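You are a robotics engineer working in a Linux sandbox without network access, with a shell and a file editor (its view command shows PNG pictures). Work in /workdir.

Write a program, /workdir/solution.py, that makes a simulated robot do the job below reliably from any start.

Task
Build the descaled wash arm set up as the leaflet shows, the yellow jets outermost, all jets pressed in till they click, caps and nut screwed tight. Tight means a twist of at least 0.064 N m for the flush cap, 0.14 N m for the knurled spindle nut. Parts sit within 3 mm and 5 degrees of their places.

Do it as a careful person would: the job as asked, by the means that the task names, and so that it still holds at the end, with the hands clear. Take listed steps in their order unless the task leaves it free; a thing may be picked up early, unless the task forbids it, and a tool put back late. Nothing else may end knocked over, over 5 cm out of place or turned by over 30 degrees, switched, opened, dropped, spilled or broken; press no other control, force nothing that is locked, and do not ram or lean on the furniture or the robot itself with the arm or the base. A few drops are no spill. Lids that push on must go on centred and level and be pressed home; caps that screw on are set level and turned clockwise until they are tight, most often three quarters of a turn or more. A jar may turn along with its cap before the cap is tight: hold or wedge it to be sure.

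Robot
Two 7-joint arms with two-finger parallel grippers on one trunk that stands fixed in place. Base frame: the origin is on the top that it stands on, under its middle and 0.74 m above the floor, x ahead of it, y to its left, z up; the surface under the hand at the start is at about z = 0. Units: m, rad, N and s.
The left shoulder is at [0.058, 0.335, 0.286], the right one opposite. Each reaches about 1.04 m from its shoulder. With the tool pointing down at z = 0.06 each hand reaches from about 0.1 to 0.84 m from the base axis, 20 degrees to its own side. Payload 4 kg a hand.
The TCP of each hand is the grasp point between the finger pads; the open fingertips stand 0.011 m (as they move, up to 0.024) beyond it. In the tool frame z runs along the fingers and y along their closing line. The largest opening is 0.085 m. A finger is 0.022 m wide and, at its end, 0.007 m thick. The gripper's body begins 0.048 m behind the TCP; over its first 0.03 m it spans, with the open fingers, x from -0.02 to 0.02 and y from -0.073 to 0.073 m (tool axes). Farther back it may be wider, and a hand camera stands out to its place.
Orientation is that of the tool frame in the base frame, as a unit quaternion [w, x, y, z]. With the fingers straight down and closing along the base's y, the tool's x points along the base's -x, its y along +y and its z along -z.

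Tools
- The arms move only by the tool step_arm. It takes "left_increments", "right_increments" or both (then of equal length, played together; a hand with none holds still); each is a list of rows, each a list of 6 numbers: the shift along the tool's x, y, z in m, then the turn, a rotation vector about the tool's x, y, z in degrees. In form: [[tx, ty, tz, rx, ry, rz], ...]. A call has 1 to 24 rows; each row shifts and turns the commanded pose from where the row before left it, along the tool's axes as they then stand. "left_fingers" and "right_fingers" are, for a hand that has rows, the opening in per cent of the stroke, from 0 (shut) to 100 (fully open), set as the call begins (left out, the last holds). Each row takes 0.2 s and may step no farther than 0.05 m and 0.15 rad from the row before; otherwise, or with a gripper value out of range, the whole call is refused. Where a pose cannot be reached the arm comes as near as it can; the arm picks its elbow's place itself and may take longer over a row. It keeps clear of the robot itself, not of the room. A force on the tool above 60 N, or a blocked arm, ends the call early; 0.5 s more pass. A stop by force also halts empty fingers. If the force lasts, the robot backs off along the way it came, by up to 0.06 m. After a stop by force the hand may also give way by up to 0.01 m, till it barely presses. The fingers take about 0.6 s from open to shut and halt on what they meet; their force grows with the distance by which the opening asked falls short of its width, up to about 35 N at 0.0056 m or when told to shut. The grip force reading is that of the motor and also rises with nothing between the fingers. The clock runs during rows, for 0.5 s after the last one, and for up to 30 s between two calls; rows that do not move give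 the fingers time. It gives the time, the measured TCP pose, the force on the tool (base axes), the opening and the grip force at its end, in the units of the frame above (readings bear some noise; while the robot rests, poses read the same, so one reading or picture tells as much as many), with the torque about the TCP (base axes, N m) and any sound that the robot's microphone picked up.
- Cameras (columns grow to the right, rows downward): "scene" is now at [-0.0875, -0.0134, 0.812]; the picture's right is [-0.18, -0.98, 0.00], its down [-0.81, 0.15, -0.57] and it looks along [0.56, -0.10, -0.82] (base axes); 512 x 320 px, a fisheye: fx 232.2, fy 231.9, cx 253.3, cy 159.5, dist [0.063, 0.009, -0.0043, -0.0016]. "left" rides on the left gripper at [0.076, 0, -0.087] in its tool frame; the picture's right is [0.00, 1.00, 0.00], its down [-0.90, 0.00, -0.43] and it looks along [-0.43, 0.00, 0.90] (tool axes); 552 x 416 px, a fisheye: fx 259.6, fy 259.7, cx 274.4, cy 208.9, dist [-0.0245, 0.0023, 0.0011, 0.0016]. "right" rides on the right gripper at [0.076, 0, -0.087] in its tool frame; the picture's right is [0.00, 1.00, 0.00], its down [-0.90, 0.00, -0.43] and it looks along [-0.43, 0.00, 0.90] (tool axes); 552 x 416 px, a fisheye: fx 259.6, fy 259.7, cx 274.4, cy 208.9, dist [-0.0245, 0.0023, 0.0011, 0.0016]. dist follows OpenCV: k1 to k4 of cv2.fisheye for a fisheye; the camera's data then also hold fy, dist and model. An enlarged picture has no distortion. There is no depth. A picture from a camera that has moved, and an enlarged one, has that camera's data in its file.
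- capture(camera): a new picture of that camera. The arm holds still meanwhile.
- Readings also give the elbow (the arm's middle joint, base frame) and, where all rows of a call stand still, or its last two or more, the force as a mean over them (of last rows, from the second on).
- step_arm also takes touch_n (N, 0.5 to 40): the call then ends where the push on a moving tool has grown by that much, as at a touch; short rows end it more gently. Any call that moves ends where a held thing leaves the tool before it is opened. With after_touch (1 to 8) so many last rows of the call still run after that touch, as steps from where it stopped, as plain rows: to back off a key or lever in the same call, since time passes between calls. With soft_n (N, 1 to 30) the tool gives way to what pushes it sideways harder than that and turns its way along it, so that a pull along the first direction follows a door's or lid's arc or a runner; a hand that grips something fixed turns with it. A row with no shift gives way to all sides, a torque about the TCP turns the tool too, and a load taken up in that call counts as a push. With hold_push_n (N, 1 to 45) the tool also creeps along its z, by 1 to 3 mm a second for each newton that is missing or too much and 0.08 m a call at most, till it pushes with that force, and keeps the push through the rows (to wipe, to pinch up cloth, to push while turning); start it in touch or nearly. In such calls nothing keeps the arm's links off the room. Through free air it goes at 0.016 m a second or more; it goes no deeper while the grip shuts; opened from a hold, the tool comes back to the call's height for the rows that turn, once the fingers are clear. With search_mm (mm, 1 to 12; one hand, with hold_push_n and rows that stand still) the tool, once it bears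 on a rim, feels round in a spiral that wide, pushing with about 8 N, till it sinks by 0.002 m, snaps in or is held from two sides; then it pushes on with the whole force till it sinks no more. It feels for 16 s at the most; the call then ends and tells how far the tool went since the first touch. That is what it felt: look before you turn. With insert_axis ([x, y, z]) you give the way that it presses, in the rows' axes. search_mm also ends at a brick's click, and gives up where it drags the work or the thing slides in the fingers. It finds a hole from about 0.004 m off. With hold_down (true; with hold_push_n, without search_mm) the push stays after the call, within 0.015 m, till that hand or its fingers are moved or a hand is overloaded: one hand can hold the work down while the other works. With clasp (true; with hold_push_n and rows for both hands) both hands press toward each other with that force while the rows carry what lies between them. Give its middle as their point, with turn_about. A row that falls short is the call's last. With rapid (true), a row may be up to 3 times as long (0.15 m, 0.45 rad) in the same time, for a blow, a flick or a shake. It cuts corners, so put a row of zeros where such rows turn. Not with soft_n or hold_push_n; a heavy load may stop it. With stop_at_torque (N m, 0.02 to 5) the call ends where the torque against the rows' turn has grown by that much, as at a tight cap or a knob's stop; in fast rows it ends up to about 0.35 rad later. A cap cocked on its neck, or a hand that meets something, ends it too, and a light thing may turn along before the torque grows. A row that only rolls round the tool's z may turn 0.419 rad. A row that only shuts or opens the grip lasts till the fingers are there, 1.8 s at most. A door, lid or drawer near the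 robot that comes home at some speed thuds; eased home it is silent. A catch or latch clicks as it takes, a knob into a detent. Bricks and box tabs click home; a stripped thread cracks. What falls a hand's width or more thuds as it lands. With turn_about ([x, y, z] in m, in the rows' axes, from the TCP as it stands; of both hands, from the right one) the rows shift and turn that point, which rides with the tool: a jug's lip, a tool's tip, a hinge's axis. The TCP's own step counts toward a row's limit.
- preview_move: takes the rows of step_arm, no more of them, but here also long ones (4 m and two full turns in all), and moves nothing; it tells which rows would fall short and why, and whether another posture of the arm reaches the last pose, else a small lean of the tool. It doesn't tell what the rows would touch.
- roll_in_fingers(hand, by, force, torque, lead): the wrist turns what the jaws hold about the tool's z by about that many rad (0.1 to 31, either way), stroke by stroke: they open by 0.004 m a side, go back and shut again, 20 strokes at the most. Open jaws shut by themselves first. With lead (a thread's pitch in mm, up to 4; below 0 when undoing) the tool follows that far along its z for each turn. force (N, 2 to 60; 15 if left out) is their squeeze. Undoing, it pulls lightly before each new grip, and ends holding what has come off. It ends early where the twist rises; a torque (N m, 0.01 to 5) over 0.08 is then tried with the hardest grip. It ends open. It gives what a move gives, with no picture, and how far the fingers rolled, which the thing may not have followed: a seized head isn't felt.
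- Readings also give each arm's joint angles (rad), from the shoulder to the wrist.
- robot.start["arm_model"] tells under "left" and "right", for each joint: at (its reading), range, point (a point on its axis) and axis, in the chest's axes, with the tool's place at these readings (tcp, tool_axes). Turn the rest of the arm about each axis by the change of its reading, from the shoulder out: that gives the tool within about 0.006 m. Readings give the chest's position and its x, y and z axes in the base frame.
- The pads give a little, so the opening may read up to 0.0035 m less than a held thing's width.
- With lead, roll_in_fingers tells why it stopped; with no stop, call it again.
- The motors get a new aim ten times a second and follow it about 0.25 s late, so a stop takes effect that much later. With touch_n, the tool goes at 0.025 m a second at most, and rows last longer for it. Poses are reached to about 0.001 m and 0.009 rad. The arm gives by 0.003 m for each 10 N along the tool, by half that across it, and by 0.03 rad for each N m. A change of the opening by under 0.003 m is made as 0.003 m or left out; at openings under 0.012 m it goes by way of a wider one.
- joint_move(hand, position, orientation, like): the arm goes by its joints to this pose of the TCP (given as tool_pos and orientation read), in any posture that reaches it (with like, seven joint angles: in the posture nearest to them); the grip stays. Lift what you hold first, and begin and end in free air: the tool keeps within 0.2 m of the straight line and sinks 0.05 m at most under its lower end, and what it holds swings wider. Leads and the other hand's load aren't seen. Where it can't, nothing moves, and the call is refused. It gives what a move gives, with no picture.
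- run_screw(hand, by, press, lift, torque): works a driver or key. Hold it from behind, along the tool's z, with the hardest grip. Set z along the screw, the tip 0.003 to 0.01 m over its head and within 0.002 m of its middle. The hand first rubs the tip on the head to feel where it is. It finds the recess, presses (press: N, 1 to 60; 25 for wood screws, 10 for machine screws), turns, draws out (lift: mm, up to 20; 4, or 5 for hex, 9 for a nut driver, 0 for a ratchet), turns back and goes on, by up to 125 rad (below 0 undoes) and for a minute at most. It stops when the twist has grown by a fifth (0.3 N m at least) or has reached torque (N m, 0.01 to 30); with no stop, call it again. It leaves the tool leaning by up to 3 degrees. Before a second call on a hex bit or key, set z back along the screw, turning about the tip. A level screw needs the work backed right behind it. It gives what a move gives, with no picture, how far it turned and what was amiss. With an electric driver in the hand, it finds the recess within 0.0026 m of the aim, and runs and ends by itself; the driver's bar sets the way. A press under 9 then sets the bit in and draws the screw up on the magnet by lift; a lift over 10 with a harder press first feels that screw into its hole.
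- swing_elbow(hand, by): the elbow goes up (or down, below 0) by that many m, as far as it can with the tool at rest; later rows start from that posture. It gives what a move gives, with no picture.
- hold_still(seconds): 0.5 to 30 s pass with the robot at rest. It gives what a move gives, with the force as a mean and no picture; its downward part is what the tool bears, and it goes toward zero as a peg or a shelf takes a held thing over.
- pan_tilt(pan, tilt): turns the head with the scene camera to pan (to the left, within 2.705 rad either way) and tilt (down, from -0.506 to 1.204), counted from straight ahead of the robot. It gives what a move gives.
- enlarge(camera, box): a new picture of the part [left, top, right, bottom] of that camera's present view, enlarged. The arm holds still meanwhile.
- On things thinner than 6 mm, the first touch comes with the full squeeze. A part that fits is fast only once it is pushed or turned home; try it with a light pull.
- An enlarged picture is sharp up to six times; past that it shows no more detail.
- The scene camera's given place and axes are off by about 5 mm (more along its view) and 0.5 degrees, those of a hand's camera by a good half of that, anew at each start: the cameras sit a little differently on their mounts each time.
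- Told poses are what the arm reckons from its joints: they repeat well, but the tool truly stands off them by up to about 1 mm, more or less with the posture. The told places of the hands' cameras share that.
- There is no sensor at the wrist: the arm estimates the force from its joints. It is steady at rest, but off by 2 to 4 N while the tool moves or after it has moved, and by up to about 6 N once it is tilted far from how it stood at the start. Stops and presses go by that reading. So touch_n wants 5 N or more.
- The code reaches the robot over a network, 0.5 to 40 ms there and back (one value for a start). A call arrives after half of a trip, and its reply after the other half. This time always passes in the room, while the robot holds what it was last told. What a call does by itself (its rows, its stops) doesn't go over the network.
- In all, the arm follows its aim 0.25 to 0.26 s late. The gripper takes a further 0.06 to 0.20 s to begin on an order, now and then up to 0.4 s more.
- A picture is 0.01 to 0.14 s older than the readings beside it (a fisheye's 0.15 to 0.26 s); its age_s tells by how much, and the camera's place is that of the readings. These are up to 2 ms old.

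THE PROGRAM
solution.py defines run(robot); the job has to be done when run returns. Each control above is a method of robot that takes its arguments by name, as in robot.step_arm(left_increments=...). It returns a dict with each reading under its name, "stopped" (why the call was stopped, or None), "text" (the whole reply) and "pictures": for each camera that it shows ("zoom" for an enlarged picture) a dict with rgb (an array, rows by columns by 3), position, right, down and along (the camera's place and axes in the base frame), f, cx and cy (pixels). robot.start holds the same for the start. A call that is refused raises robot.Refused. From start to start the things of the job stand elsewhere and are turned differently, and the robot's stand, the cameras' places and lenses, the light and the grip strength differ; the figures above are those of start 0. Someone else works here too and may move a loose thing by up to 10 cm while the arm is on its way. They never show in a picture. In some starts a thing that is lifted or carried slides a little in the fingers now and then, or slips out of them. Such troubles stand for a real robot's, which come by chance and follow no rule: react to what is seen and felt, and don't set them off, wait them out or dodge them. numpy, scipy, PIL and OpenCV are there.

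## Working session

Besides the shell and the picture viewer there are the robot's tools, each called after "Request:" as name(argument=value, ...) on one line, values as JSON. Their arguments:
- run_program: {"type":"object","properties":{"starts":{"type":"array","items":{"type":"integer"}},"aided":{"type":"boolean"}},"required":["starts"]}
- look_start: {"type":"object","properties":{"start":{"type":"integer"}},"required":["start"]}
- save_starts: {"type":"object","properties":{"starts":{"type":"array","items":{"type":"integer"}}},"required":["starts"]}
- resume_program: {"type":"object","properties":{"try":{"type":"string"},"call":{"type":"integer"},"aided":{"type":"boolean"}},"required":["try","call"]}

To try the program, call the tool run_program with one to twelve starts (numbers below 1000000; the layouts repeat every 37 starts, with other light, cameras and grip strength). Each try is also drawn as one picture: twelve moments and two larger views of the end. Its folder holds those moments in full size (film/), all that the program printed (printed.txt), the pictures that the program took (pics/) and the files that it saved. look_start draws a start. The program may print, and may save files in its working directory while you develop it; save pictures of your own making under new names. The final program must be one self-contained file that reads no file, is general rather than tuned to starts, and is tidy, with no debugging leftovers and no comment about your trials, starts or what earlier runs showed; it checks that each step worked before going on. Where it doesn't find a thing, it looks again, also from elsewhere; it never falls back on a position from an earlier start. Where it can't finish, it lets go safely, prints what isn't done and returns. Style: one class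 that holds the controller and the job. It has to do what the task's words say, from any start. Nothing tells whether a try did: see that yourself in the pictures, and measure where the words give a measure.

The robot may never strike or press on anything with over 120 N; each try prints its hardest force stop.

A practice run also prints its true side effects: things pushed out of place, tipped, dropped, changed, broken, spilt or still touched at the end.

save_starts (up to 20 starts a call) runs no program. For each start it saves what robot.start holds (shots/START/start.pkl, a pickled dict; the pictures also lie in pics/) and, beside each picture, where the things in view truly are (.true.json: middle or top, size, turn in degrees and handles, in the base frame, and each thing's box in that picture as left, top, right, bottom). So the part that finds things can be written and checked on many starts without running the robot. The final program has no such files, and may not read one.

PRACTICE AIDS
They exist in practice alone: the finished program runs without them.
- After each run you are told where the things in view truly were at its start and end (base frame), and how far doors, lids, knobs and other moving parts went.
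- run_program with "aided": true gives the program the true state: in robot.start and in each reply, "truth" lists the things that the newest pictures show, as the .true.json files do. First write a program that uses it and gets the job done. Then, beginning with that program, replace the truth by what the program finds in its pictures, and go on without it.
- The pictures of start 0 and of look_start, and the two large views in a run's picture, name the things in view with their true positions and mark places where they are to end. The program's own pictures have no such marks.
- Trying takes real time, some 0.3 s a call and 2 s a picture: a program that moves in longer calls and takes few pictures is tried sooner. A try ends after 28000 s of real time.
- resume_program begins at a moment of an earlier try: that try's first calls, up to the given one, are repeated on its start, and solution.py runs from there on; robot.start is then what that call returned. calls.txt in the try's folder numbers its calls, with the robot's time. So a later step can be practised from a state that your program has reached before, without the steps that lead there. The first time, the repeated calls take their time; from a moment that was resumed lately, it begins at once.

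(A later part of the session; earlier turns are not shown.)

```bash
cd /workdir; cat src/44_track* src/50_plan*
```

```text
    # ---- Keeping track of things

    def calibrate(self):
        """Finds the plate, turning the head as far as need be, and calibrates the hands on it."""
        views = list(self.lenses.values())
        for pans in ((), (0, 0.6, -0.6), (0.3, -0.3, 1.1, -1.1)):
            for pan in pans:
                self.call('pan_tilt', pan=pan, tilt=1.0)
                views.append(self.picture('scene', self.call('capture', camera='scene')['pictures']['scene']))
            score, plate = self.find_plate(views)
            if score > (0.7 if pans else 1.0) and self.calibrate_hands(plate):
                return
        raise Trouble('the plate is not found')

    def calibrate_hands(self, plate):
        """Measures the plate, how the hands' cameras sit on their mounts, and how far the two arms disagree; tells
        whether the plate is there."""
        self.set_plate(plate)
        leaflet = plate @ frame((250, -80, 0)) @ turned(EY, LEAFLET_LEAN)
        self.fixtures, fits = [block(leaflet, (0, 200), (-260, 260), (0, 330))], {}
        targets = [(carry(plate, (0, y, z)), distance, size) for y, z, distance, size in (
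            (0, 40, 330, 450), (150, 20, 200, 200), (0, 40, 330, 450), (0, 70, 220, 230), (-150, 20, 200, 200))]
        for hand in HANDS:
            views, best = self.looks(targets, [hand]), Record(pose=plate, support=0)
            for yaw, span in ((0, 12), (-1, 8), (1, 8), (0, 4), (0.3, 3), (-0.3, 3)):
                found = self.fit('plate', best.pose @ turned(UP, yaw), views, (6, 6, 0.5, 0, 0, 2), span, mount=3)
                best = max(best, found, key=lambda fit: fit.support)
            if best.support < 0.45:
                return False
            fits[hand], self.mounts[hand] = best.pose, best.mount
        poses = np.array(list(fits.values()))
        plate = frame(poses[:, :3, 3].mean(axis=0) * (1, 1, 0), Rotation.from_matrix(poses[:, :3, :3]).mean().as_matrix())
        self.offsets.update({hand: (pose - plate)[:3, 3] for hand, pose in fits.items()})
        self.set_plate(plate)
        return True

    def sweep(self, places, lean=8):
        views = [self.look(carry(self.plate, (x, y, 10)), 380, 480, lean=lean, off=10) for x, y in places]
        return [view for view in views if view]

    def survey(self):
        """Finds the leaflet, the boards and the parts."""
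        views = self.sweep(SWEEP)
        self.fixtures = self.find_leaflet(views) + self.find_boards(views)
        self.gather(views)
        self.search(self.missing())

    def missing(self):
        """The kinds of the parts that are not accounted for."""
        kinds = [kind for kind, _, _ in STEPS]
        for part in self.parts:
            kinds.remove(part.kind)
        return kinds

    def gather(self, views):
        """Takes a close look wherever wide views suggest a part that is not accounted for."""
        for kind in BARS:
            bar = kind in self.missing() and self.find_bar(kind, views)
            if bar and self.measure(bar):
                self.parts.append(bar)
        for level in (ON_TABLE, ON_ARM) if self.done > 1 else (ON_TABLE,):
            misses = 0
            for spot in sorted(self.find_spots(views, level), key=lambda spot: spot.kinds[0] not in HUES):
                column = spot.place + np.outer((-9 * (level == ON_TABLE), 0, 9), UP)
                if (set(spot.kinds) & set(self.missing()) and spot.score > 0.12 + 0.04 * misses
                        and sphere_gaps(column, 0, self.solids_of(self.parts)).min() > 3):
                    misses += not self.identify(spot)

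    def identify(self, spot):
        """Takes note of the part at a spot; tells whether it is one that was not accounted for."""
        found = self.recognise(spot.kinds, self.looks([(spot.place, 240, 110)] * 2), spot.place, self.solids())
        wanted = found.support > 0.62 and found.kind in self.missing()
        if wanted:
            self.parts.append(Record(kind=found.kind, pose=found.pose, placed=False, doubted=False))
        return wanted

    def search(self, kinds, near=None):
        """Looks for the parts of these kinds that are not accounted for: near a place first, then ever farther."""
        rounds = [(np.add(SWEEP, (-70, 60)), 20), (SWEEP, 8), (np.add(SWEEP, (30, -60)), 35), (OUTSKIRTS, 15)]
        if near is not None:
            rounds.insert(0, (carry(np.linalg.inv(self.plate), near)[:2] + [(-50, 0), (30, 50), (30, -50)], 12))
        for places, lean in rounds:
            if set(kinds) & set(self.missing()):
                self.gather(self.sweep(places, lean))

    def close_looks(self, part, lean):
        if part.kind in BARS:
            return self.looks([(carry(part.pose, (0, y, 15)), distance, size) for y, distance, size in (
                (0, 330, 450), (-100, 240, 260), (100, 240, 260))], lean=lean, but=[part])
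        return self.looks([(carry(part.pose, 0.7 * SHAPES[part.kind].height * UP), 240, 110)] * 2, lean=lean, but=[part])

    def measure(self, part, lean=25, fitted=False):
        """Takes a part's pose anew from close by; tells whether the part is there. fitted: it was set on its place,
        where it can be off in little but its height."""
        views, solids, found = self.close_looks(part, lean), self.solids(part), Record(pose=part.pose, support=0)
        if part.kind in BARS:
            for height, span in ((0, 8), (-6, 6), (6, 6), (0, 2), (1, 1.5), (-1, 1.5)):
                fit = self.fit(part.kind, raised(found.pose, height), views, (5, 5, 6, 2, 4, 1.5), span,
                               part.pose[:3, :3], solids=solids)
                found = max(found, fit, key=lambda fit: fit.support)
        elif fitted:
            found = max((self.judge(part.kind, raised(part.pose, height), views, (1.5, 1.5, 1.5, 2, 2, 0), 2.0, solids)
                         for height in (0, -2, 2, 4, 7, 11, 15, 18)), key=lambda fit: fit.support)
        else:
            found = self.recognise([part.kind], views, self.middle(part), solids, part.pose)
        if found.support < (0.38 if part.kind in BARS else 0.5):
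            return False
        part.pose = found.pose
        return True

    def locate(self, part, fitted=False):
        """Measures a part that may have moved; if it is gone, looks for it and gives up the step at hand."""
        if not any(self.measure(part, lean, fitted) for lean in ((40, 25, 50) if fitted else (25, 40))):
            self.lose(part, part.pose[:3, 3])
            raise Trouble(f'the {part.kind} is not where it was')

    def lose(self, part, near):
        """Looks for a part that was last near a place. It may have fallen onto its own place."""
        kind, y, z = STEPS[self.done]
        part.pose, self.attempt = self.goal(y, z), None
        if part.kind != kind or np.linalg.norm((near - part.pose[:3, 3])[:2]) > 80 or not self.measure(part, 40, True):
            self.parts = [other for other in self.parts if other is not part]
            self.search([part.kind], near)

    # ---- Choosing grips. A hold is the tool's pose in the part's frame.

    @staticmethod
    def side_hold(shape, slant, spin, floor, seated):
        """Hold across a round part from its +x side, the tool slanted from the part's axis by that many degrees, as
        deep as the floor allows. spin: the part's pose; seated: the pads must stay clear of the part's seat."""
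        tip = fingertip(2 * shape.radius)
        axes = (turned(EY, slant) @ turned(EY, 180))[:3, :3]
        offsets = np.array([(x, 0, tip - depth) for x in np.arange(-9, 9.1, 1.5) for depth in np.arange(-2, 14, 0.5)])
        holds = frame(np.mean(shape.band) * UP - offsets @ axes.T, axes)
        heights = np.linspace(*shape.band, 12)
        line = carry(np.linalg.inv(holds), np.outer(heights, UP))
        inside = np.minimum(11 - np.abs(line[..., 0]), tip - line[..., 2])
        scores = np.clip(inside / 3, 0, 1).mean(axis=1) + 0.01 * np.minimum(inside, 8).mean(axis=1)
        scores -= 0.001 * np.abs(offsets[:, 0])
        corners = carry(holds, [(x, y * (shape.radius + 7), tip) for x in (-11, 11) for y in (-1, 1)])
        scores[carry(spin, corners)[..., 2].min(axis=1) < floor] = -1
        if slant > 90:
            scores[corners[..., 0].min(axis=1) < 1.3 - shape.radius] = -1  # the part can only be laid down
        if seated:
            scores[corners[..., 2].min(axis=1) < shape.lowest] = -1
            seat = carry(np.linalg.inv(holds), (0, 0, shape.band[0] - 1))[:, 0]
            if shape.radius < 10:
                scores[np.minimum(11 - np.abs(seat[:, 0]), tip - seat[:, 2]) > -1] = -1
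        best = np.argmax(scores)
        return holds[best], scores[best]

    @staticmethod
    def foot_level(kind, pose):
        """Height of a round part's lowest point."""
        radii, heights = np.transpose(SHAPES[kind].profile)
        return pose[2, 3] + np.min(heights * pose[2, 2] - radii * math.sqrt(max(1 - pose[2, 2] ** 2, 0)))

    @staticmethod
    def spins(kind, pose):
        """The frames that stand for one and the same pose of a part."""
        if kind in BARS:
            return pose @ turned(UP, [0, 180])
        return along(pose[:3, 3], pose[:3, 2]) @ turned(UP, np.arange(0, 360, 15) if abs(pose[2, 2]) > 0.7 else [0])

    def grips(self, kind, pose, slants, seated):
        """Ways to take a part: records of the part's frame, the hold, the width held and a cost. Those with the same
        style can be set down alike."""
        grips, flips = [], turned(UP, [0, 180])
        if kind in BARS:
            bar = BARS[kind]
            for spin, slant, flip in itertools.product(self.spins(kind, pose), slants, range(2)):
                axes = (turned(EX, -slant) @ turned(UP, 90) @ turned(EY, 180))[:3, :3]
                corner = (0, bar.radius + 9, 2.0)
                hold = frame(corner - axes @ (0, 0, fingertip(2 * bar.side)) + 11 * math.sin(math.radians(slant)) * UP,
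                             axes)
                grips.append(Record(spin=spin, hold=hold @ flips[flip], width=2 * bar.side, cost=slant / 100,
                                    style=(slant, flip)))
            return grips
        shape, floor, upright = SHAPES[kind], self.foot_level(kind, pose), abs(pose[2, 2]) > 0.995
        for slant, shy in itertools.product(slants, (1.3, 4.5)):
            found = None
            for spin in self.spins(kind, pose):
                if found is None or not upright:
                    found = self.side_hold(shape, slant, spin, floor + shy, seated)
                hold, score = found
                lean = angle_between((spin @ hold)[:3, 2], -UP)
                if score > 0.3 and lean < 65:
                    cost = 3 * (1.1 - score) + (lean / 60) ** 2 + 3 * abs(spin[2, 1]) + 0.1 * shy
                    grips += [Record(spin=spin, hold=hold @ flips[flip], width=2 * shape.radius, cost=cost,
                                     style=(slant, flip)) for flip in range(2)]
        return grips

    def pinches(self, kind, pose):
        """Ways to take a lying part across whichever sides come. It may turn in such a grip, so they serve just to
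        shift it."""
        spin, floor, grips = along(pose[:3, 3], pose[:3, 2]), self.foot_level(kind, pose), []
        points = carry(spin, SHAPES[kind].rings.reshape(-1, 3))
        heading = math.degrees(math.atan2(spin[1, 2], spin[0, 2]))
        for yaw, lean in itertools.product(range(0, 360, 15), (0, -15, 15, -30, 30, -45, 45, -60, 60)):
            axes = (turned(UP, heading + yaw) @ turned(EY, 180 + lean))[:3, :3]
            across = points @ axes[:, 1]
            first, second = (points[np.abs(across - end) < 0.7].mean(axis=0) for end in (across.min(), across.max()))
            width, skew = math.ceil(np.ptp(across)), abs((first - second) @ axes[:, 0])
            for shift, shy in itertools.product((0, -3.5, 3.5, -7, 7), (1.5, 4.5)):
                tip = (first + second) / 2 + shift * axes[:, 0]
                depth = min((floor + shy + 11 * abs(axes[2, 0]) - tip[2]) / axes[2, 2], 12)
                if depth > 2.5 and abs(shift) + skew / 2 < 10.5:
                    hold = np.linalg.inv(spin) @ frame(tip + (depth - fingertip(width)) * axes[:, 2], axes)
                    grips.append(Record(spin=spin, hold=hold, width=width, style=('pinch', yaw, lean, shift, shy),
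                                        cost=skew / 8 + (lean / 60) ** 2 + abs(shift) / 10 + 0.1 * shy))
        return grips

    def has_failed(self, hand, poses):
        """Which tool poses are much like one that has not worked in this step."""
        failed = np.zeros(len(poses), bool)
        for way in self.setbacks:
            error = np.linalg.inv(way.pose) @ poses
            failed |= (way.hand == hand) & (np.linalg.norm(error[:, :3, 3], axis=1) < 25) & (
                np.trace(error, axis1=1, axis2=2) > 3.75)
        return failed

    def reaches(self, hands, poses, widths, costs, solids, top, plays=((16, 0), (10, 0.4), (5, 1.5))):
        """Ways to bring the open hand straight down on tool poses from the height top, as records."""
        poses, widths, costs = np.array(poses), np.array(widths), np.array(costs, float)
        openings, extra = np.zeros(len(poses)), np.full(len(poses), np.inf)
        rises = np.maximum(top - poses[:, 2, 3], 30)
        for width in np.unique(widths):
            chosen = np.flatnonzero(widths == width)
            fingers, body = self.hand_gaps(poses[chosen], width, solids)
            chosen = chosen[(fingers > 0.3) & (body > 0)]
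            for play, penalty in plays:
                left, least = chosen[np.isinf(extra[chosen])], FAR
                for share in (0, 0.06, 0.15, 0.3, 0.5, 0.75, 1):
                    fingers, body = self.hand_gaps(raised(poses[left], share * rises[left]), width + play, solids)
                    clear = (fingers > 0.8) & (body > 0)
                    left, least = left[clear], np.minimum(least, body)[clear]
                openings[left], extra[left] = width + play, penalty + 1.5 * np.maximum(1 - least / 15, 0) ** 2
        ways = []
        for hand in hands:
            usable = np.flatnonzero(np.isfinite(extra) & ~self.has_failed(hand, poses))
            found = self.postures_for(hand, poses[usable], (costs + extra)[usable], solids, rises[usable], most=400)
            ways += [Record(hand=hand, number=k, pose=poses[k], opening=openings[k], rise=rises[k], posture=posture,
                            cost=cost) for k, posture, cost in zip(usable[found[0]], *found[1:])]
        return sorted(ways, key=lambda way: way.cost)

    def pick_ways(self, grips, solids):
        """Ways to take a part with one of the grips, and to lift it clear, also of the spindle."""
        if not grips:
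            return []
        poses, foot = [grip.spin @ grip.hold for grip in grips], grips[0].spin[:3, 3]
        threaded = np.linalg.norm((foot - self.plate[:3, 3])[:2]) < 12
        ways = self.reaches(HANDS, poses, [grip.width for grip in grips], [grip.cost for grip in grips], solids,
                            poses[0][2, 3] + max(70, threaded * (SPINDLE_TOP + 35 - foot[2])))
        for way in ways:
            way.grip = grips[way.number]
        return ways

    def put_ways(self, hands, kind, goals, grips, solids, top):
        """Ways to set a part down at one of the goal poses, for each of the holds."""
        options = [(k, spin, grip) for k, goal in enumerate(goals) for spin in self.spins(kind, goal) for grip in grips
                   if spin[2, :3] @ grip.hold[:3, 2] < -0.4]
        if not options:
            return []
        poses = np.array([spin @ grip.hold for _, spin, grip in options])
        ways = self.reaches(hands, poses, [grip.width for _, _, grip in options],
                            (angle_between(poses[:, :3, 2], -UP) / 60) ** 2
                            + (angle_between(poses[:, :3, :3] @ CAMERA[:3, 3], UP) / 90) ** 2, solids,
                            top + poses[:, 2, 3] - goals[0][2, 3])
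        for way in ways:
            way.goal, way.spin, way.grip = options[way.number]
            way.cost += 5 * (kind in TWISTS) * max(2.7 - self.wrist_room(way.hand, way.posture), 0)
        return ways

    @staticmethod
    def styles(grips):
        """The first grip of each of the first styles."""
        styles = {}
        for grip in grips:
            if len(styles) < 26:
                styles.setdefault(grip.style, grip)
        return styles

    def best_pair(self, kind, picks, goals, solids, top):
        """The pick that goes best with a way to set the part down, with that way; or None."""
        best = (np.inf, None)
        for hand in HANDS:
            mine = [pick for pick in picks if pick.hand == hand]
            styles = self.styles(pick.grip for pick in mine)
            puts = self.put_ways([hand], kind, goals, list(styles.values()), solids, top)
            for style in styles:
                first, second = ([way for way in ways if way.grip.style == style] for ways in (mine, puts))
                if second:
                    starts, ends = (np.array([way.posture for way in ways]) for ways in (first, second))
                    costs = np.add.outer([way.cost for way in first], [way.cost for way in second])
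                    costs += 0.1 * self.joint_distance(starts, self.joints(hand))[:, None]
                    costs += (1.0 if kind in BARS else 0.3) * self.joint_distance(starts[:, None], ends)
                    a, b = np.unravel_index(np.argmin(costs), costs.shape)
                    best = min(best, (costs[a, b], (first[a], second[b])), key=lambda pair: pair[0])
        return best[1]

    def press_ways(self, spot, opening, slants, solids, top, hands=HANDS):
        """Ways to bring the fingertips down on a spot."""
        poses, costs = [], []
        for slant, yaw, flip in itertools.product(slants, range(0, 360, 15), (0, 180)):
            if slant or not flip:
                axes = turned(UP, yaw) @ turned(EY, slant + 180)
                poses.append(frame(spot) @ axes @ frame((11 if slant else 0, 0, -fingertip(opening))) @ turned(UP, flip))
                costs.append(slant / 20)
        return self.reaches(hands, poses, [opening] * len(poses), costs, solids, top, plays=[(0, 0)])
```

```bash
cd /workdir; cat src/60_hand*
```

```text
    # ---- Taking and setting down

    def sink(self, hand, depth, stride, touch=8):
        """Lowers the tool by depth or till it touches something; gives the way that is left."""
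        goal = raised(self.tool(hand), -depth)
        if depth > 0:
            self.glide(hand, goal, stride, touch_n=touch)
        return self.tool(hand)[2, 3] - goal[2, 3]

    def rise(self, hand, height, stride=12):
        """Lifts the tool straight up to a height."""
        for _ in range(3):
            if self.tool(hand)[2, 3] < height - 2:
                self.glide(hand, raised(self.tool(hand), height - self.tool(hand)[2, 3]), stride)

    def approach(self, way):
        self.attempt = way
        self.travel(way.hand, way.posture)

    def withdraw(self, way):
        """Opens the fingers and goes back up."""
        self.set_fingers(way.hand, way.opening)
        self.rise(way.hand, self.tool(way.hand)[2, 3] + 15, 4)
        self.rise(way.hand, way.pose[2, 3] + way.rise)

    def held_pose(self):
        return self.tool(self.held.hand) @ np.linalg.inv(self.held.grip)

    def take(self, part, way):
        """Checks that a part still lies as planned, grips it and lifts it."""
        hand, bar = way.hand, part.kind in BARS
        self.approach(way)
        self.set_fingers(hand, FULL_OPENING)
        view = self.zoom(hand, way.pose[:3, 3], 260 if bar else 90)
        found = self.fit(part.kind, part.pose, [view], (0.8, 0.8, 0.4) + (0.3 if bar else 1.5,) * 3, 2.5,
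                         solids=self.solids(part))
        if found.support < 0.4 and not part.doubted:
            part.doubted = True
            self.locate(part)
            raise Trouble(f'the {part.kind} may have moved')
        change = found.pose @ np.linalg.inv(part.pose) if found.support >= 0.4 else np.eye(4)
        goal, part.doubted = change @ way.pose, False
        self.set_fingers(hand, way.opening)
        stopped = self.glide(hand, raised(goal, 22), 5, touch_n=12)
        if not stopped:
            self.settle(hand, raised(goal, 22))
        if stopped or self.sink(hand, 22, 2.5, 10) > 2.5:
            self.withdraw(way)
            self.locate(part)
            raise Trouble(f'the fingers met something beside the {part.kind}')
        self.set_fingers(hand, 0)
        pinched = way.grip.style[0] == 'pinch'
        if not (-14 if pinched else -3.5) < self.opening(hand) - way.grip.width < 1.5:
            self.withdraw(way)
            self.locate(part)
            raise Trouble(f'the fingers missed the {part.kind}')
        grip = np.linalg.inv(change @ way.grip.spin) @ self.tool(hand)
        grip[:3, 3] += grip[:3, 1] * ((way.grip.hold - grip)[:3, 3] @ grip[:3, 1])
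        self.held = Record(hand=hand, part=part, grip=grip, width=self.opening(hand), pinched=pinched)
        self.glide(hand, raised(self.tool(hand), 10), 2.5)
        self.rise(hand, goal[2, 3] + way.rise)
        self.check_held()

    def check_held(self):
        """Makes sure that the fingers are not empty."""
        held = self.held
        if (12 if held.pinched else held.width - 4) < self.opening(held.hand) < held.width + 4:
            held.part.pose = self.held_pose()
            return
        self.held = None
        self.rise(held.hand, SPINDLE_TOP + 50)
        self.lose(held.part, self.tool(held.hand)[:3, 3])
        raise Trouble(f'the {held.part.kind} slipped out of the fingers')

    def gauge_grip(self, view):
        """Measures how the held part lies in the fingers."""
        part, tool = self.held.part, self.tool(self.held.hand)
        bar = part.kind in BARS
        freedom, best = (2, 1.2, 2, 0.5, 3, 0.5) if bar else (1.5, 1.2, 1.5, 1, 4, 1), Record(support=0)
        for x, z, turn in [(0, 0, 0)] + list(itertools.product((-4, 0, 4), (0, 4), (-15, 0, 15))):
            if best.support < (0.5 if bar else 0.6):
                start = tool @ frame((x, 0, z)) @ turned(EY, turn / (3 if bar else 1)) @ np.linalg.inv(self.held.grip)
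                found = self.fit(part.kind, start, [view], freedom, 2.5, tool[:3, :3])
                found.support -= 0.05 * any((x, z, turn))
                best = max(best, found, key=lambda fit: fit.support)
        if best.support > 0.35:
            self.held.grip, part.pose = np.linalg.inv(best.pose) @ tool, best.pose

    def over(self, way, height):
        """The tool's pose with the held part over its place and its foot at a height."""
        return raised(way.spin @ self.held.grip, height - way.spin[2, 3])

    def hand_clear(self, *poses):
        fingers, body = self.hand_gaps(np.array(poses), self.held.width, self.solids())
        return fingers.min() > -1.5 and body.min() > -3

    def sidestep(self, way, rim):
        """A tool pose over the held part's place from which the camera sees that place past the part."""
        pose, kind = self.over(way, rim + 25), self.held.part.kind
        ahead = unit(pose[:3, 1 if kind in BARS else 0] * (1, 1, 0))
        for shift in (55, -55) if kind in BARS else (0, 15, 25, 35, 45):
            aside = frame(-shift * ahead) @ pose
            solids = self.part_solids(kind, aside @ np.linalg.inv(self.held.grip))
            if self.hand_clear(raised(aside, -5)) and not self.hidden(
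                    (aside @ CAMERA)[None, :3, 3], np.append(way.spin[:2, 3], rim), solids, 4.0)[0]:
                return aside
        return pose

    def aim(self, way, rim, base=None):
        """From over its place, measures the held part and the base that it goes on in one and the same picture."""
        part = self.held.part
        for _ in range(2):
            before = self.held.grip
            self.settle(way.hand, self.sidestep(way, rim) if base else self.over(way, rim + 25))
            self.check_held()
            centre = (self.middle(part) + (*way.spin[:2, 3], rim)) / 2
            view = self.zoom(way.hand, centre, 220 if part.kind in BARS else 100)
            self.gauge_grip(view)
            if not self.hand_clear(self.over(way, rim + 25), way.spin @ self.held.grip):
                raise Trouble(f'the {part.kind} has shifted in the fingers')
            if np.linalg.norm((before - self.held.grip)[:3, 3]) < 4:
                break
        if base:
            found = self.fit(base.kind, base.pose, [view], (1, 1, 0.4, 0, 0, 0.1), 2.5,
                             solids=self.solids_of(self.parts, [base]))
            if found.support > 0.3:
                way.spin = found.pose @ np.linalg.inv(way.base) @ way.spin
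                way.base = found.pose
        self.settle(way.hand, self.over(way, rim + 25))

    def lower(self, way, height, stride):
        """Lowers the held part's foot to a height; gives the way that is left."""
        left = self.sink(way.hand, self.held_pose()[2, 3] - height, stride)
        self.check_held()
        return left

    def release(self, way):
        self.held.part.pose, self.held = self.held_pose(), None
        self.withdraw(way)

    def set_aside(self, way):
        """Sets the held part down on the table."""
        part = self.held.part
        self.approach(way)
        if self.held.pinched:
            self.settle(way.hand, self.over(way, way.spin[2, 3] + 25))
        else:
            self.aim(way, way.spin[2, 3])
        self.lower(way, way.spin[2, 3] + 5, 4)
        self.lower(way, way.spin[2, 3] - 1, 1)
        self.release(way)
        self.locate(part)

    def feel_in(self, hand):
        """Feels round for the hole while the held part bears on a rim."""
        down = self.tool(hand)[2, :3] * -1
        self.step(hand, np.zeros((4, 6)), hold_push_n=9, search_mm=4, insert_axis=down.tolist())

    def pass_rim(self, way, rim, depth):
        """Lowers the held part past a rim until its foot is so deep in; tells whether it got there."""
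        if self.held_pose()[2, 3] > rim + 7:
            for _ in range(3):
                if self.lower(way, rim + 5, 5) < 2:
                    break
                self.glide(way.hand, raised(self.tool(way.hand), 2), 2)
            if rim == CRADLE_TOP or rim == way.rim:
                self.settle(way.hand, self.over(way, rim + 5))
        if self.lower(way, rim - depth, 1.2) > 1.5:
            self.feel_in(way.hand)
            self.check_held()
            self.lower(way, rim - depth, 1.2)
        return self.held_pose()[2, 3] < rim - depth + 1.5

    def insert(self, way, rims, base):
        """Brings the held part to its place and lowers it past rims, given as height and depth."""
        self.approach(way)
        way.base, way.rim = base.pose, rims[0][0]
        for _ in range(4):
            self.aim(way, way.rim, base)
            if all(self.pass_rim(way, *rim) for rim in rims):
                return
            self.glide(way.hand, raised(self.tool(way.hand), way.rim + 25 - self.held_pose()[2, 3]), 6)
        raise Trouble(f'the {self.held.part.kind} does not go in')

    def handiest(self, ways, task):
        if not ways:
            raise Trouble(f'no hand can {task}')
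        return min(ways, key=lambda way: way.cost + 0.3 * self.joint_distance(way.posture, self.joints(way.hand))
                   + (way.hand == self.parked))

    def press(self, part, goal):
        """Presses a jet or a bush home with the fingertips; tells whether it clicked or took the whole force."""
        opening, limit = (16, 42) if part.kind == 'bush' else (0, 50)
        top = carry(goal, SHAPES[part.kind].height * UP)
        way = self.handiest(self.press_ways(top, opening, (0, 25), self.solids(part), SPINDLE_TOP + 50),
                            f'press the {part.kind}')
        self.approach(way)
        self.set_fingers(way.hand, opening)
        self.settle(way.hand, raised(way.pose, self.middle(part)[2] - top[2] + SHAPES[part.kind].height / 2 + 8))
        idle, home = self.force(way.hand)[2], False
        while not home and self.tool(way.hand)[2, 3] > way.pose[2, 3] - 5:
            reply = self.step(way.hand, [np.append(-0.0018 * self.tool(way.hand)[2, :3], (0, 0, 0))])
            home = 'snap' in reply['text'] or 'click' in reply['text'] or self.force(way.hand)[2] - idle > limit
            if reply['stopped']:
                break
        self.rise(way.hand, self.tool(way.hand)[2, 3] + 20, 4)
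        self.rise(way.hand, way.pose[2, 3] + way.rise)
        part.pose = goal
        return home

    def straddle(self, part, goal, grips, above):
        """Brings open fingers down round a part that sits so far above its place; gives the way."""
        way = self.handiest(self.put_ways(HANDS, part.kind, [goal], grips, self.solids(part), goal[2, 3] + 50),
                            f'turn the {part.kind}')
        self.approach(way)
        self.set_fingers(way.hand, way.opening)
        self.settle(way.hand, raised(way.pose, above + 25))
        if self.sink(way.hand, 25, 2.5, 10) > 2.5:
            self.withdraw(way)
            self.locate(part, fitted=True)
            raise Trouble(f'the fingers met something beside the {part.kind}')
        return way

    def tighten(self, part, goal):
        """Screws a cap or the nut down; tells whether it then withstands the twist, twice."""
        above = np.clip(part.pose[2, 3] - goal[2, 3], 1, STARTED[part.kind]) + 1
        way = self.straddle(part, goal, self.fitting_grips(part.kind, goal)[:2], above)
        rolled, angle, tight = [], 2 * math.pi * (above + 2) / PITCHES[part.kind], False
        while not tight and len(rolled) < 12 and sum(rolled) < angle - 0.5:
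            reply = self.call('roll_in_fingers', hand=way.hand, by=min(angle - sum(rolled), 25), force=20,
                              torque=TWISTS[part.kind], lead=PITCHES[part.kind])
            rolled.append(reply['fingers rolled'])
            tight = len(rolled) > 1 and max(rolled[-2:]) < 0.15
        self.withdraw(way)
        part.pose = goal
        return tight

    def swing_back(self, part, goal):
        """Turns a wash arm into line by closing the fingers over its place."""
        grips = [Record(hold=grip.hold, width=60) for grip in self.fitting_grips(part.kind, goal)]
        way = self.straddle(part, goal, grips, 1)
        self.set_fingers(way.hand, 2 * BARS[part.kind].side)
        self.withdraw(way)
```

```bash
cd /workdir; cat src/70_job*; cat dev/run.py; cat dev/build.py
```

```text
    # ---- The job

    def free_places(self, part, hand):
        """Poses in which a part can be set down on the open table near it, handy for a hand or for both."""
        places = table_grid(self.plate, (-180, 261), (-460, 461), 20, 0).reshape(-1, 3)
        built = block(self.plate, (-75, 75), (-230, 230), (0, 100))
        solids = [solid for solid in self.solids(part) if solid.high[2] > 1] + [built]
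        if part.kind in BARS:
            poses = (frame(places[:, None], self.plate[:3, :3]) @ turned(UP, np.arange(0, 180, 30))).reshape(-1, 4, 4)
        else:
            poses = frame(places)
        spheres = self.part_spheres(part.kind)
        centres = carry(poses, spheres[:, :3])
        gaps = np.minimum(sphere_gaps(centres * (1, 1, 0.2), spheres[:, 3], solids, 45.0),
                          carry(np.linalg.inv(self.plate), centres)[..., 0] - TABLE_EDGE - 60).min(axis=1)
        places, found = poses[:, :3, 3], []
        costs = np.where(gaps < 12, np.inf, np.linalg.norm(places - part.pose[:3, 3], axis=1) / 250 - gaps / 15)
        for hands in ([hand], HANDS) * 3:
            totals = costs + sum(((np.linalg.norm((places - self.arms[each].base)[:, :2], axis=1) - 480) / 150) ** 4
                                 for each in hands)
            if np.isfinite(totals.min()):
                found.append(poses[np.argmin(totals)])
                costs[np.linalg.norm(places - found[-1][:3, 3], axis=1) < 70] = np.inf
        return found

    def fitting_grips(self, kind, pose):
        """The grips with which a part can be set on its place."""
        slants = (0,) if kind in TWISTS else (0, 22, 32) if kind in BARS else (0, 25, 35, 45, 55, 64)
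        poses = [pose]
        if kind in SHAPES and SHAPES[kind].symmetric:
            poses.append(pose @ frame(SHAPES[kind].height * UP) @ turned(EX, 180))
        return [grip for pose in poses for grip in self.grips(kind, pose, slants, True)]

    def plan_fitting(self, part, goal):
        """Ways to take a part and to set it on its place, or None."""
        solids = self.solids(part)
        picks = self.pick_ways(self.fitting_grips(part.kind, part.pose), solids)
        return self.best_pair(part.kind, picks, [goal], solids, self.rim(part.kind, goal) + 35)

    def rim(self, kind, goal):
        """The height of a part's foot at which it first meets what it goes on."""
        return goal[2, 3] + 9 if kind == 'cap' or 'jet' in kind else SPINDLE_TOP

    def stances(self, part, hand):
        """Lists of poses in which to lay a part aside: the right way up, or else lying."""
        places = self.free_places(part, hand)
        stances = [places] if 'jet' not in part.kind or part.pose[2, 2] > 0.7 else []
        if part.kind in SHAPES:
            lying = frame((-SHAPES[part.kind].height / 2, 0, SHAPES[part.kind].radius)) @ turned(EY, 90)
            stances.append([place @ turned(UP, yaw) @ lying for place in places for yaw in range(0, 360, 30)])
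        return stances if places else []

    def ready_poses(self, part, poses):
        """Of a list of like poses, the best from which a part can go straight to the next place for its kind."""
        kind, solids, options = part.kind, self.solids(part), []
        goal = next(self.goal(y, z) for each, y, z in STEPS[self.done:] if each == kind)
        grips = self.styles(sorted(self.fitting_grips(kind, poses[0]), key=lambda grip: grip.cost))
        for hand in HANDS:
            puts = {way.grip.style: way for way in reversed(
                self.put_ways([hand], kind, [goal], grips.values(), solids, self.rim(kind, goal) + 35))}
            options += [(way.cost + way.grip.cost + puts[way.grip.style].cost, way.goal) for way in self.put_ways(
                [hand], kind, poses, [grips[style] for style in puts], solids, 70)]
        return [poses[k] for k in {k for cost, k in options if cost < min(options)[0] + 1.2}]

    def loose_picks(self, part, solids):
        """Yields lists of ways to take a part in any manner, the surer ones first."""
        yield self.pick_ways(self.grips(part.kind, part.pose, (0, 22) if part.kind in BARS else range(0, 181, 15), False),
                             solids)
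        if abs(part.pose[2, 2]) < 0.7:
            yield self.pick_ways(self.pinches(part.kind, part.pose), solids)

    def plan_aside(self, part):
        """Ways to take a part and to lay it where it is easy to take, or None."""
        solids = self.solids(part)
        for picks in filter(None, self.loose_picks(part, solids)):
            stances = self.stances(part, picks[0].hand)
            for poses in itertools.chain((self.ready_poses(part, poses) for poses in stances), stances):
                ways = self.best_pair(part.kind, picks, poses, solids, 60)
                if ways:
                    return ways
        return None

    def move_aside(self, part):
        """Lays a part where it is easy to take; tells whether there is a way to."""
        ways = self.plan_aside(part)
        if ways:
            self.take(part, ways[0])
            self.set_aside(ways[1])
        return bool(ways)

    def make_room(self, place, *but):
        """Moves aside the loose part that is nearest to a place; tells whether there is one."""
        near = [(sphere_gaps(place[None], 0, self.part_solids(part.kind, part.pose), 90.0)[0], k)
                for k, part in enumerate(self.parts) if not part.placed and not any(part is other for other in but)]
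        return any(self.move_aside(self.parts[k]) for gap, k in sorted(near) if gap < 90)

    def put_back(self):
        """Lays aside the part that a failed step has left in the hand."""
        hand, part = self.held.hand, self.held.part
        self.check_held()
        self.rise(hand, self.tool(hand)[2, 3] + SPINDLE_TOP + 35 - part.pose[2, 3], 6)
        grip = Record(hold=self.held.grip, width=self.held.width + 1)
        for drop, poses in itertools.product((0, 4, 9, 16), self.stances(part, hand)):
            for way in self.put_ways([hand], part.kind, raised(np.array(poses), drop), [grip], self.solids(), 60)[:1]:
                return self.set_aside(way)
        raise Trouble(f'there is no room for the {part.kind}')

    def fetch(self, kind, goal):
        """Takes a loose part of a kind so that it can go on its place; gives the way to set it there."""
        self.search([kind])
        for _ in range(5):
            loose = sorted((part for part in self.parts if part.kind == kind and not part.placed),
                           key=lambda part: np.linalg.norm((part.pose - goal)[:3, 3]))
            for part in loose:
                ways = self.plan_fitting(part, goal)
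                if ways:
                    self.take(part, ways[0])
                    return ways[1]
            if not self.pick_ways(self.fitting_grips(kind, goal), self.solids(*loose)):
                moved = self.make_room(goal[:3, 3])
            else:
                moved = (any(self.move_aside(part) for part in loose)
                         or any(self.make_room(self.middle(part), part) for part in loose))
            if not moved:
                break
        raise Trouble(f'no {kind} is found that a hand can take')

    def clear_plate(self):
        """Moves away what would be in the way of the wash arms, or out of reach beside them."""
        built = [block(self.plate, (-30, 30), (-207, 207), (0, 120))]
        for part in [part for part in self.parts if not part.placed and part.kind != 'wide arm']:
            spheres = self.part_spheres(part.kind)
            gap = sphere_gaps(carry(part.pose, spheres[:, :3]), spheres[:, 3], built, 90.0).min()
            if gap < 0 or gap < 90 and not any(self.loose_picks(part, self.solids(part) + built)):
                if not self.move_aside(part) and self.make_room(self.middle(part), part):
                    self.move_aside(part)

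    def set_on(self, kind, goal):
        """Fetches a part and sets it on its place; a cap or the nut is started on its thread."""
        if kind == 'wide arm':
            self.clear_plate()
        way = self.fetch(kind, goal)
        part, seat, rim = self.held.part, goal[2, 3], self.rim(kind, goal)
        base = Record(kind='plate', pose=self.plate) if rim == SPINDLE_TOP else self.part('wide arm')
        if kind in TWISTS or 'jet' in kind:
            rims = [(rim, 2 if kind in TWISTS else 6)]
        else:
            rims = [(rim, 6), (THREAD_FOOT, 5)] + [(CRADLE_TOP, 8)] * (kind == 'wide arm')
            rims += [(seat + 21, 2) if kind == 'bush' else (seat + 2, 0)]
        self.insert(way, rims, base)
        self.lower(way, seat - 1, 1)
        if kind in TWISTS:
            turn = np.clip(math.degrees(self.wrist_room(way.hand, self.joints(way.hand)) - 0.3), 8, 120)
            self.step(way.hand, [(0, 0, 0, 0, 0, turn / 8)] * 8, hold_push_n=7, stop_at_torque=TWISTS[kind])
        self.release(way)
        return part

    def install(self, kind, goal):
        """One try at a step of the leaflet. It goes on from where a former try has left the part."""
        part = next((part for part in self.parts if part.kind == kind and not part.placed
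                     and self.sits(part, goal, STARTED.get(kind, 2.2))), None) or self.set_on(kind, goal)
        fast = self.press(part, goal) if kind in PRESSED else self.tighten(part, goal) if kind in TWISTS else True
        self.locate(part, fitted=True)
        if not self.sits(part, goal, 2.2):
            raise Trouble(f'the {kind} does not sit right')
        if not fast:
            raise Trouble(f'the {kind} is not fast')
        part.placed = True
        if kind in BARS:
            ahead = unit(part.pose[:3, 1] * (1, 1, 0))
            part.pose = frame((*carry(part.pose, 22 * UP)[:2], goal[2, 3]),
                              np.column_stack([np.cross(ahead, UP), ahead, UP]))

    def sits(self, part, goal, height):
        """Whether a part is on its place or at most so far above it."""
        error, half = np.linalg.inv(goal) @ part.pose, FIGURES[part.kind].height / 2 * UP
        x, y, z = carry(error, half) - half
        tilt = angle_between(error[:3, 2], UP)
        if part.kind in BARS:
            straight = tilt < 4 and abs(error[0, 1]) < 0.04
        else:
            straight = min(tilt, 180 - tilt if SHAPES[part.kind].symmetric else tilt) < 5
        return straight and math.hypot(x, y) < 2.5 and -2.5 < z < height

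    def part(self, kind):
        return next(part for part in self.parts if part.kind == kind)

    def goal(self, y, z):
        """A part's place: on the spindle, or on the wide arm as that lies."""
        arm = next((part.pose for part in self.parts if y and part.placed and part.kind == 'wide arm'), self.plate)
        ahead = arm[:3, 1] * np.sign(arm[:3, 1] @ self.plate[:3, 1])
        return frame((*(arm[:2, 3] + y * ahead[:2]), z), self.plate[:3, :3])

    def check_thin_arm(self):
        """The thin arm turns freely: makes sure that it has stayed in line."""
        part, goal = self.part('thin arm'), self.goal(*next(place for kind, *place in STEPS if kind == 'thin arm'))
        if not (self.measure(part, 40) and self.sits(part, goal, 2.5)):
            part.pose = goal
            self.swing_back(part, goal)
            raise Trouble('the thin arm was not seen in line')

    def persevere(self, task, tries, action):
        """Carries out an action, trying again in other ways after mishaps."""
        self.setbacks = []
        for _ in range(tries):
            self.attempt = None
            try:
                self.free_hands()
                return action()
            except (Trouble, self.robot.Refused) as trouble:
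                print(f'{task}: {trouble}')
                self.setbacks = self.setbacks + [self.attempt] if self.attempt else []
        raise Trouble(f'{task} does not work')

    def free_hands(self):
        """Leaves nothing in the fingers, and both hands above the work."""
        if self.held:
            self.put_back()
        for hand in HANDS:
            self.rise(hand, SPINDLE_TOP + 20)

    def let_go(self):
        """Lowers what may still be held till it touches, opens the fingers and takes both arms away."""
        if self.held:
            hand = self.held.hand
            self.sink(hand, self.held_pose()[2, 3], 4)
            self.set_fingers(hand, self.opening(hand) + 10)
            self.held = None
        for hand in HANDS:
            self.rise(hand, SPINDLE_TOP + 50)
            self.park(hand)

    def run(self):
        try:
            self.persevere('finding the plate', 2, self.calibrate)
            self.persevere('finding the parts', 2, self.survey)
            for kind, y, z in STEPS:
                self.persevere(f'fitting the {kind}', 10, lambda: self.install(kind, self.goal(y, z)))
                self.done += 1
            self.persevere('lining up the thin arm', 4, self.check_thin_arm)
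            print('The wash arm set is built.')
        except Trouble as trouble:
            left = ', '.join(kind for kind, _, _ in STEPS[self.done:])
            print(f'Not done: {trouble}.' + f' Still to be fitted: {left}.' * bool(left))
        finally:
            self.let_go()


def run(robot):
    WashArmJob(robot).run()
import traceback, functools
def loc(s,pose):
    q=np.linalg.inv(s.plate)@pose
    return '(%.1f %.1f %.1f|%.2f %.2f %.2f%s)'%(*q[:3,3],*q[:3,2],' y%.2f'%((np.degrees(np.arctan2(q[1,0],q[0,0]))+90)%180-90))
class Dev(Mech):
    calls=0; last={}; tag=''; depth=0; t0=time.process_time(); best=None
    def log(s,*a): print('[%d %.0f]'%(s.calls,s.state['clock']),*a,flush=True,file=LOG)
    begun=0
    def joint_leg(s,hand,posture,*a):
        q=s.joints(hand); r=Mech.joint_leg(s,hand,posture,*a); print(s.calls,hand,bool(s.held),r,q.tolist(),np.round(posture,3).tolist(),s.joints(hand).tolist(),file=LEGS)
        if not r: s.log('LEG',hand,q.tolist(),np.round(posture,3).tolist(),'now',s.joints(hand).tolist(),'other',s.joints(HANDS[hand=='left']).tolist())
        return r
    def sink(s,hand,*a):
        r=Mech.sink(s,hand,*a)
        if len(a)==3 and r>2.5: s.log('SINK short %.1f'%r,s.state['stopped'],s.force(hand),s.joints(hand),s.state['text'][:200].replace('\n',' | '))
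        return r
    def persevere(s,task,*a):
        s.begun=s.calls
        if s.skip>0: s.skip-=1; return
        Mech.persevere(s,task,*a)
    skip=0
    def let_go(s):
        s.begun=s.calls; Mech.let_go(s)
    def check_thin_arm(s):
        s.log('=== FINAL'); pickle.dump({k:v for k,v in s.__dict__.items() if k in('mounts','offsets','plate','fixtures','parts','parked','n','calls','done')},open(f'state_{s.calls:04d}.pkl','wb'))
        Mech.check_thin_arm(s)
    def call(s,name,**a):
        if s.calls-s.begun>LIMIT: raise RuntimeError('too long')
        try: r=Mech.call(s,name,**a)
        except s.robot.Refused as e:
            s.calls+=1; s.log('REFUSED',name,str(e)[:100]); raise
        s.calls+=1
        if r.get('pictures'): s.last=r
        if name=='joint_move' and r['stopped']: s.log('JOINT STOP',r['stopped'])
        for l in r['text'].split('\n'):
            if l.startswith('heard') or 'slid' in l or 'left the' in l or 'search' in l or 'felt' in l: s.log('TEXT',l[:200])
        if name=='roll_in_fingers' or 'search_mm' in a or 'stop_at_torque' in a:
            h=a.get('hand') or ('left' if 'left_increments' in a else 'right'); s.log('  ',name,r.get('fingers rolled'),(r['stopped'] or '')[:70],loc(s,s.tool(h)),'F',s.force(h),'M',r[h+'_moment'],'q',s.joints(h))
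        return r
    def true_of(s,kind,pose):
        c=[from_truth(t) for t in s.last.get('truth',[]) if NAMES.get(t['name'])==kind]
        if not c: return ''
        k=min(range(len(c)),key=lambda k:np.linalg.norm(c[k][1][:3,3]-pose[:3,3]))
        return 'TRUE '+loc(s,c[k][1])+str([t for t in s.last['truth'] if NAMES.get(t['name'])==kind][k]['foot_top_z'])
    def zoom(s,*a):
        v=Mech.zoom(s,*a); s.n+=1; v.n=s.n
        if SAVE:
            d=dict(v.__dict__); d.update(mounts=dict(s.mounts),offsets=dict(s.offsets),plate=s.plate,tool=s.tool(v.camera),parts=[Record(**p.__dict__) for p in s.parts],fixtures=s.fixtures,held=s.held,truth=s.last.get('truth'),tag=s.tag)
            pickle.dump(d,open(f'v{s.n:03d}_{s.tag}.pkl','wb'))
        return v
    def fit(s,kind,pose,views,*a,**k):
        f=Mech.fit(s,kind,pose,views,*a,**k); f.n=[getattr(v,'n',0) for v in views]; s.fits.append(f); return f
    def bestfit(s): 
        f=max(s.fits,key=lambda f:f.support); return f'sup {f.support:.2f} v{f.n}'
    def calibrate(s):
        s.tag='calib'; s.fits=[]; Mech.calibrate(s); s.log('plate',s.plate[:3,3],s.offsets,[round(float(f.support),2) for f in s.fits],[s.mounts[h][:3,3] for h in HANDS])
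    def sweep(s,*a):
        s.tag='sweep'; v=Mech.sweep(s,*a); s.log('sweep',len(v)); s.tag='close'; return v
    def recognise(s,kinds,views,place,*a):
        f=Mech.recognise(s,kinds,views,place,*a)
        if len(a)==1: s.log('spot',f.kind,'%.2f'%f.support,f.n,loc(s,f.pose),s.true_of(f.kind,f.pose))
        return f
    def measure(s,part,*a,**k):
        s.tag='measure'; s.fits=[]; ok=Mech.measure(s,part,*a,**k); s.log('measure',part.kind,ok,s.bestfit(),loc(s,part.pose),s.true_of(part.kind,part.pose)); s.tag='close'; return ok
    def take(s,part,way):
        s.tag='take'; s.fits=[]; s.log('take',part.kind,way.hand,way.grip.style,'open',way.opening,'cost %.1f'%way.cost,loc(s,part.pose)); p0=part.pose
        try: Mech.take(s,part,way)
        finally: s.fits and s.log('   hover fit %.2f'%s.fits[0].support,s.fits[0].n,(s.fits[0].pose-p0)[:3,3],'gap %.1f'%s.opening(way.hand))
    def gauge_grip(s,view):
        s.fits=[]; g=s.held.grip; Mech.gauge_grip(s,view); d=g.copy(); d=np.linalg.inv(s.held.grip)@g
        k=s.held.part.kind; m=FIGURES[k].height/2*UP
        s.log('   grip',s.bestfit(),len(s.fits),'moved',carry(np.linalg.inv(s.held.grip),m)-carry(np.linalg.inv(g),m),Rotation.from_matrix(d[:3,:3]).as_rotvec(degrees=True),loc(s,s.held_pose()),s.true_of(k,s.held_pose()))
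    def aim(s,way,rim,base=None):
        s.tag='aim'; Mech.aim(s,way,rim,base)
        if base: s.log('   base %.2f'%s.fits[-1].support,loc(s,s.fits[-1].pose),'spin',loc(s,way.spin))
    def lower(s,way,height,stride):
        left=Mech.lower(s,way,height,stride); s.log('   lower to %.1f left %.1f'%(height,left),loc(s,s.held_pose()),'F',s.force(way.hand),'stop' if s.state['stopped'] else ''); return left
    def press(s,part,goal):
        s.pressing=[]; r=Mech.press(s,part,goal); s.log('pressed',r,' '.join(s.pressing)); s.pressing=None; return r
    pressing=None
    def tighten(s,part,goal):
        r=Mech.tighten(s,part,goal); s.log('tightened',r); return r
    def step(s,hand,rows,*a,**k):
        r=Mech.step(s,hand,rows,*a,**k)
        if s.pressing is not None and len(rows)==1: s.pressing.append('%.1f:%.0f'%(s.tool(hand)[2,3]-fingertip(s.opening(hand)),s.force(hand)[2]))
        return r
    def move_aside(s,part,*a):
        s.log('ASIDE',part.kind,loc(s,part.pose)); r=Mech.move_aside(s,part,*a); s.log('aside done',r); return r
    def install(s,kind,goal):
        s.log('=== STEP',kind,loc(s,goal),'cpu %.0f'%(time.process_time()-s.t0))
        pickle.dump({k:v for k,v in s.__dict__.items() if k in('mounts','offsets','plate','fixtures','parts','parked','n','calls','done')},open(f'state_{s.calls:04d}.pkl','wb'))
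        return Mech.install(s,kind,goal)
SAVE=True; LIMIT=450
def run(robot):
    if RESUME:
        st=pickle.load(open(f'/workdir/shots/{RESUME[0].split("start")[-1]}/start.pkl','rb'))
        s=Dev(Record(start=st)); s.robot=robot; s.state=robot.start
        s.__dict__.update(pickle.load(open(f'/workdir/runs/{RESUME[0]}/state_{RESUME[1]:04d}.pkl','rb'))); s.set_plate(s.plate)
        s.skip=2+sum(p.placed for p in s.parts); s.done=0; s.begun=s.calls
    else: s=Dev(robot)
    s.fits=[]
    global LOG,print,LEGS
    LEGS=open('legs.txt','w')
    LOG=open('log.txt','w'); out=sys.stdout; import builtins
    def print(*a,file=None,**k): builtins.print(*a,file=file,**k) if file else (builtins.print('[%d] TROUBLE'%s.calls,*a,file=LOG,flush=True))
    try:
        if 'HOOK' in globals(): HOOK(s)
        s.run(); w='DONE' if s.done==16 else 'FAILED %d'%s.done; s.log(w,'cpu %.0f'%(time.process_time()-s.t0)); builtins.print(w)
    except Exception as e: traceback.print_exc(file=LOG); s.log('FAILED'); builtins.print('FAILED',sum(p.placed for p in s.parts),repr(e))
    LOG.close(); LEGS.close()
import sys
RESUME=None
import sys,glob
def build(extra=(),final=False):
    txt=''.join(open(f).read() for f in sorted(glob.glob('/workdir/src/[0-9]*.py')))
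    for e in extra: txt+='\n\n'+open('/workdir/dev/'+e).read()
    return txt
def load(extra=()):
    import types
    txt=build(extra); open('/tmp/built.py','w').write(txt)
    m=types.ModuleType('sol'); exec(compile(txt,'/tmp/built.py','exec'),m.__dict__); return m
if __name__=='__main__':
    open('/workdir/solution.py','w').write(build(sys.argv[1:]))
```

```bash
cd /workdir; cat dev/ed.py; cat dev/mech.py | head -30; awk 'length>120 {print FILENAME":"FNR": "length}' src/*.py
```

```text
import os; os.chdir('/workdir')
def sub(p,a,b):
    t=open(p).read(); assert t.count(a)==1,(p,a,t.count(a)); open(p,'w').write(t.replace(a,b))
def between(p,a,b,new):
    t=open(p).read(); i=t.index(a); j=t.index(b,i) if b else len(t); open(p,'w').write(t[:i]+new+t[j:])
import pickle, time
np.set_printoptions(precision=2, suppress=True, linewidth=200)
NAMES={'wide wash arm':'wide arm','thin rinse arm':'thin arm','thrust washer':'washer','hub bush':'bush','hub spacer':'spacer','wash jet':'red jet','drive jet':'yellow jet','flush cap':'cap','knurled spindle nut':'nut'}
def from_truth(t):
    kind=NAMES[t['name']]; c=np.array(t['centre'])*1000
    if kind in BARS:
        return kind, frame(c-UP*(15 if kind=='wide arm' else 12))@turned(UP,t['yaw']+90)
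    y,ti=np.radians(t['yaw']),np.radians(t['tilt'])
    ax=np.array([np.cos(y)*np.sin(ti),np.sin(y)*np.sin(ti),np.cos(ti)])
    if 'jet' in kind and t['tilt']==90: c[2]=t['foot_top_z'][0]*1000+9.5 if t['foot_top_z'][0]>=0 else 9.5
    return kind, along(c-ax*SHAPES[kind].height/2,ax)
class Mech(WashArmJob):
    n=0
    def log(s,*a): print('[%.0f]'%s.state['clock'],*a)
src/00_head.py:268: 123
src/41_look.py:39: 123
src/42_fit.py:55: 121
src/42_fit.py:128: 121
src/44_track.py:33: 122
src/44_track.py:91: 121
src/50_plan.py:183: 121
src/70_job.py:68: 122
```

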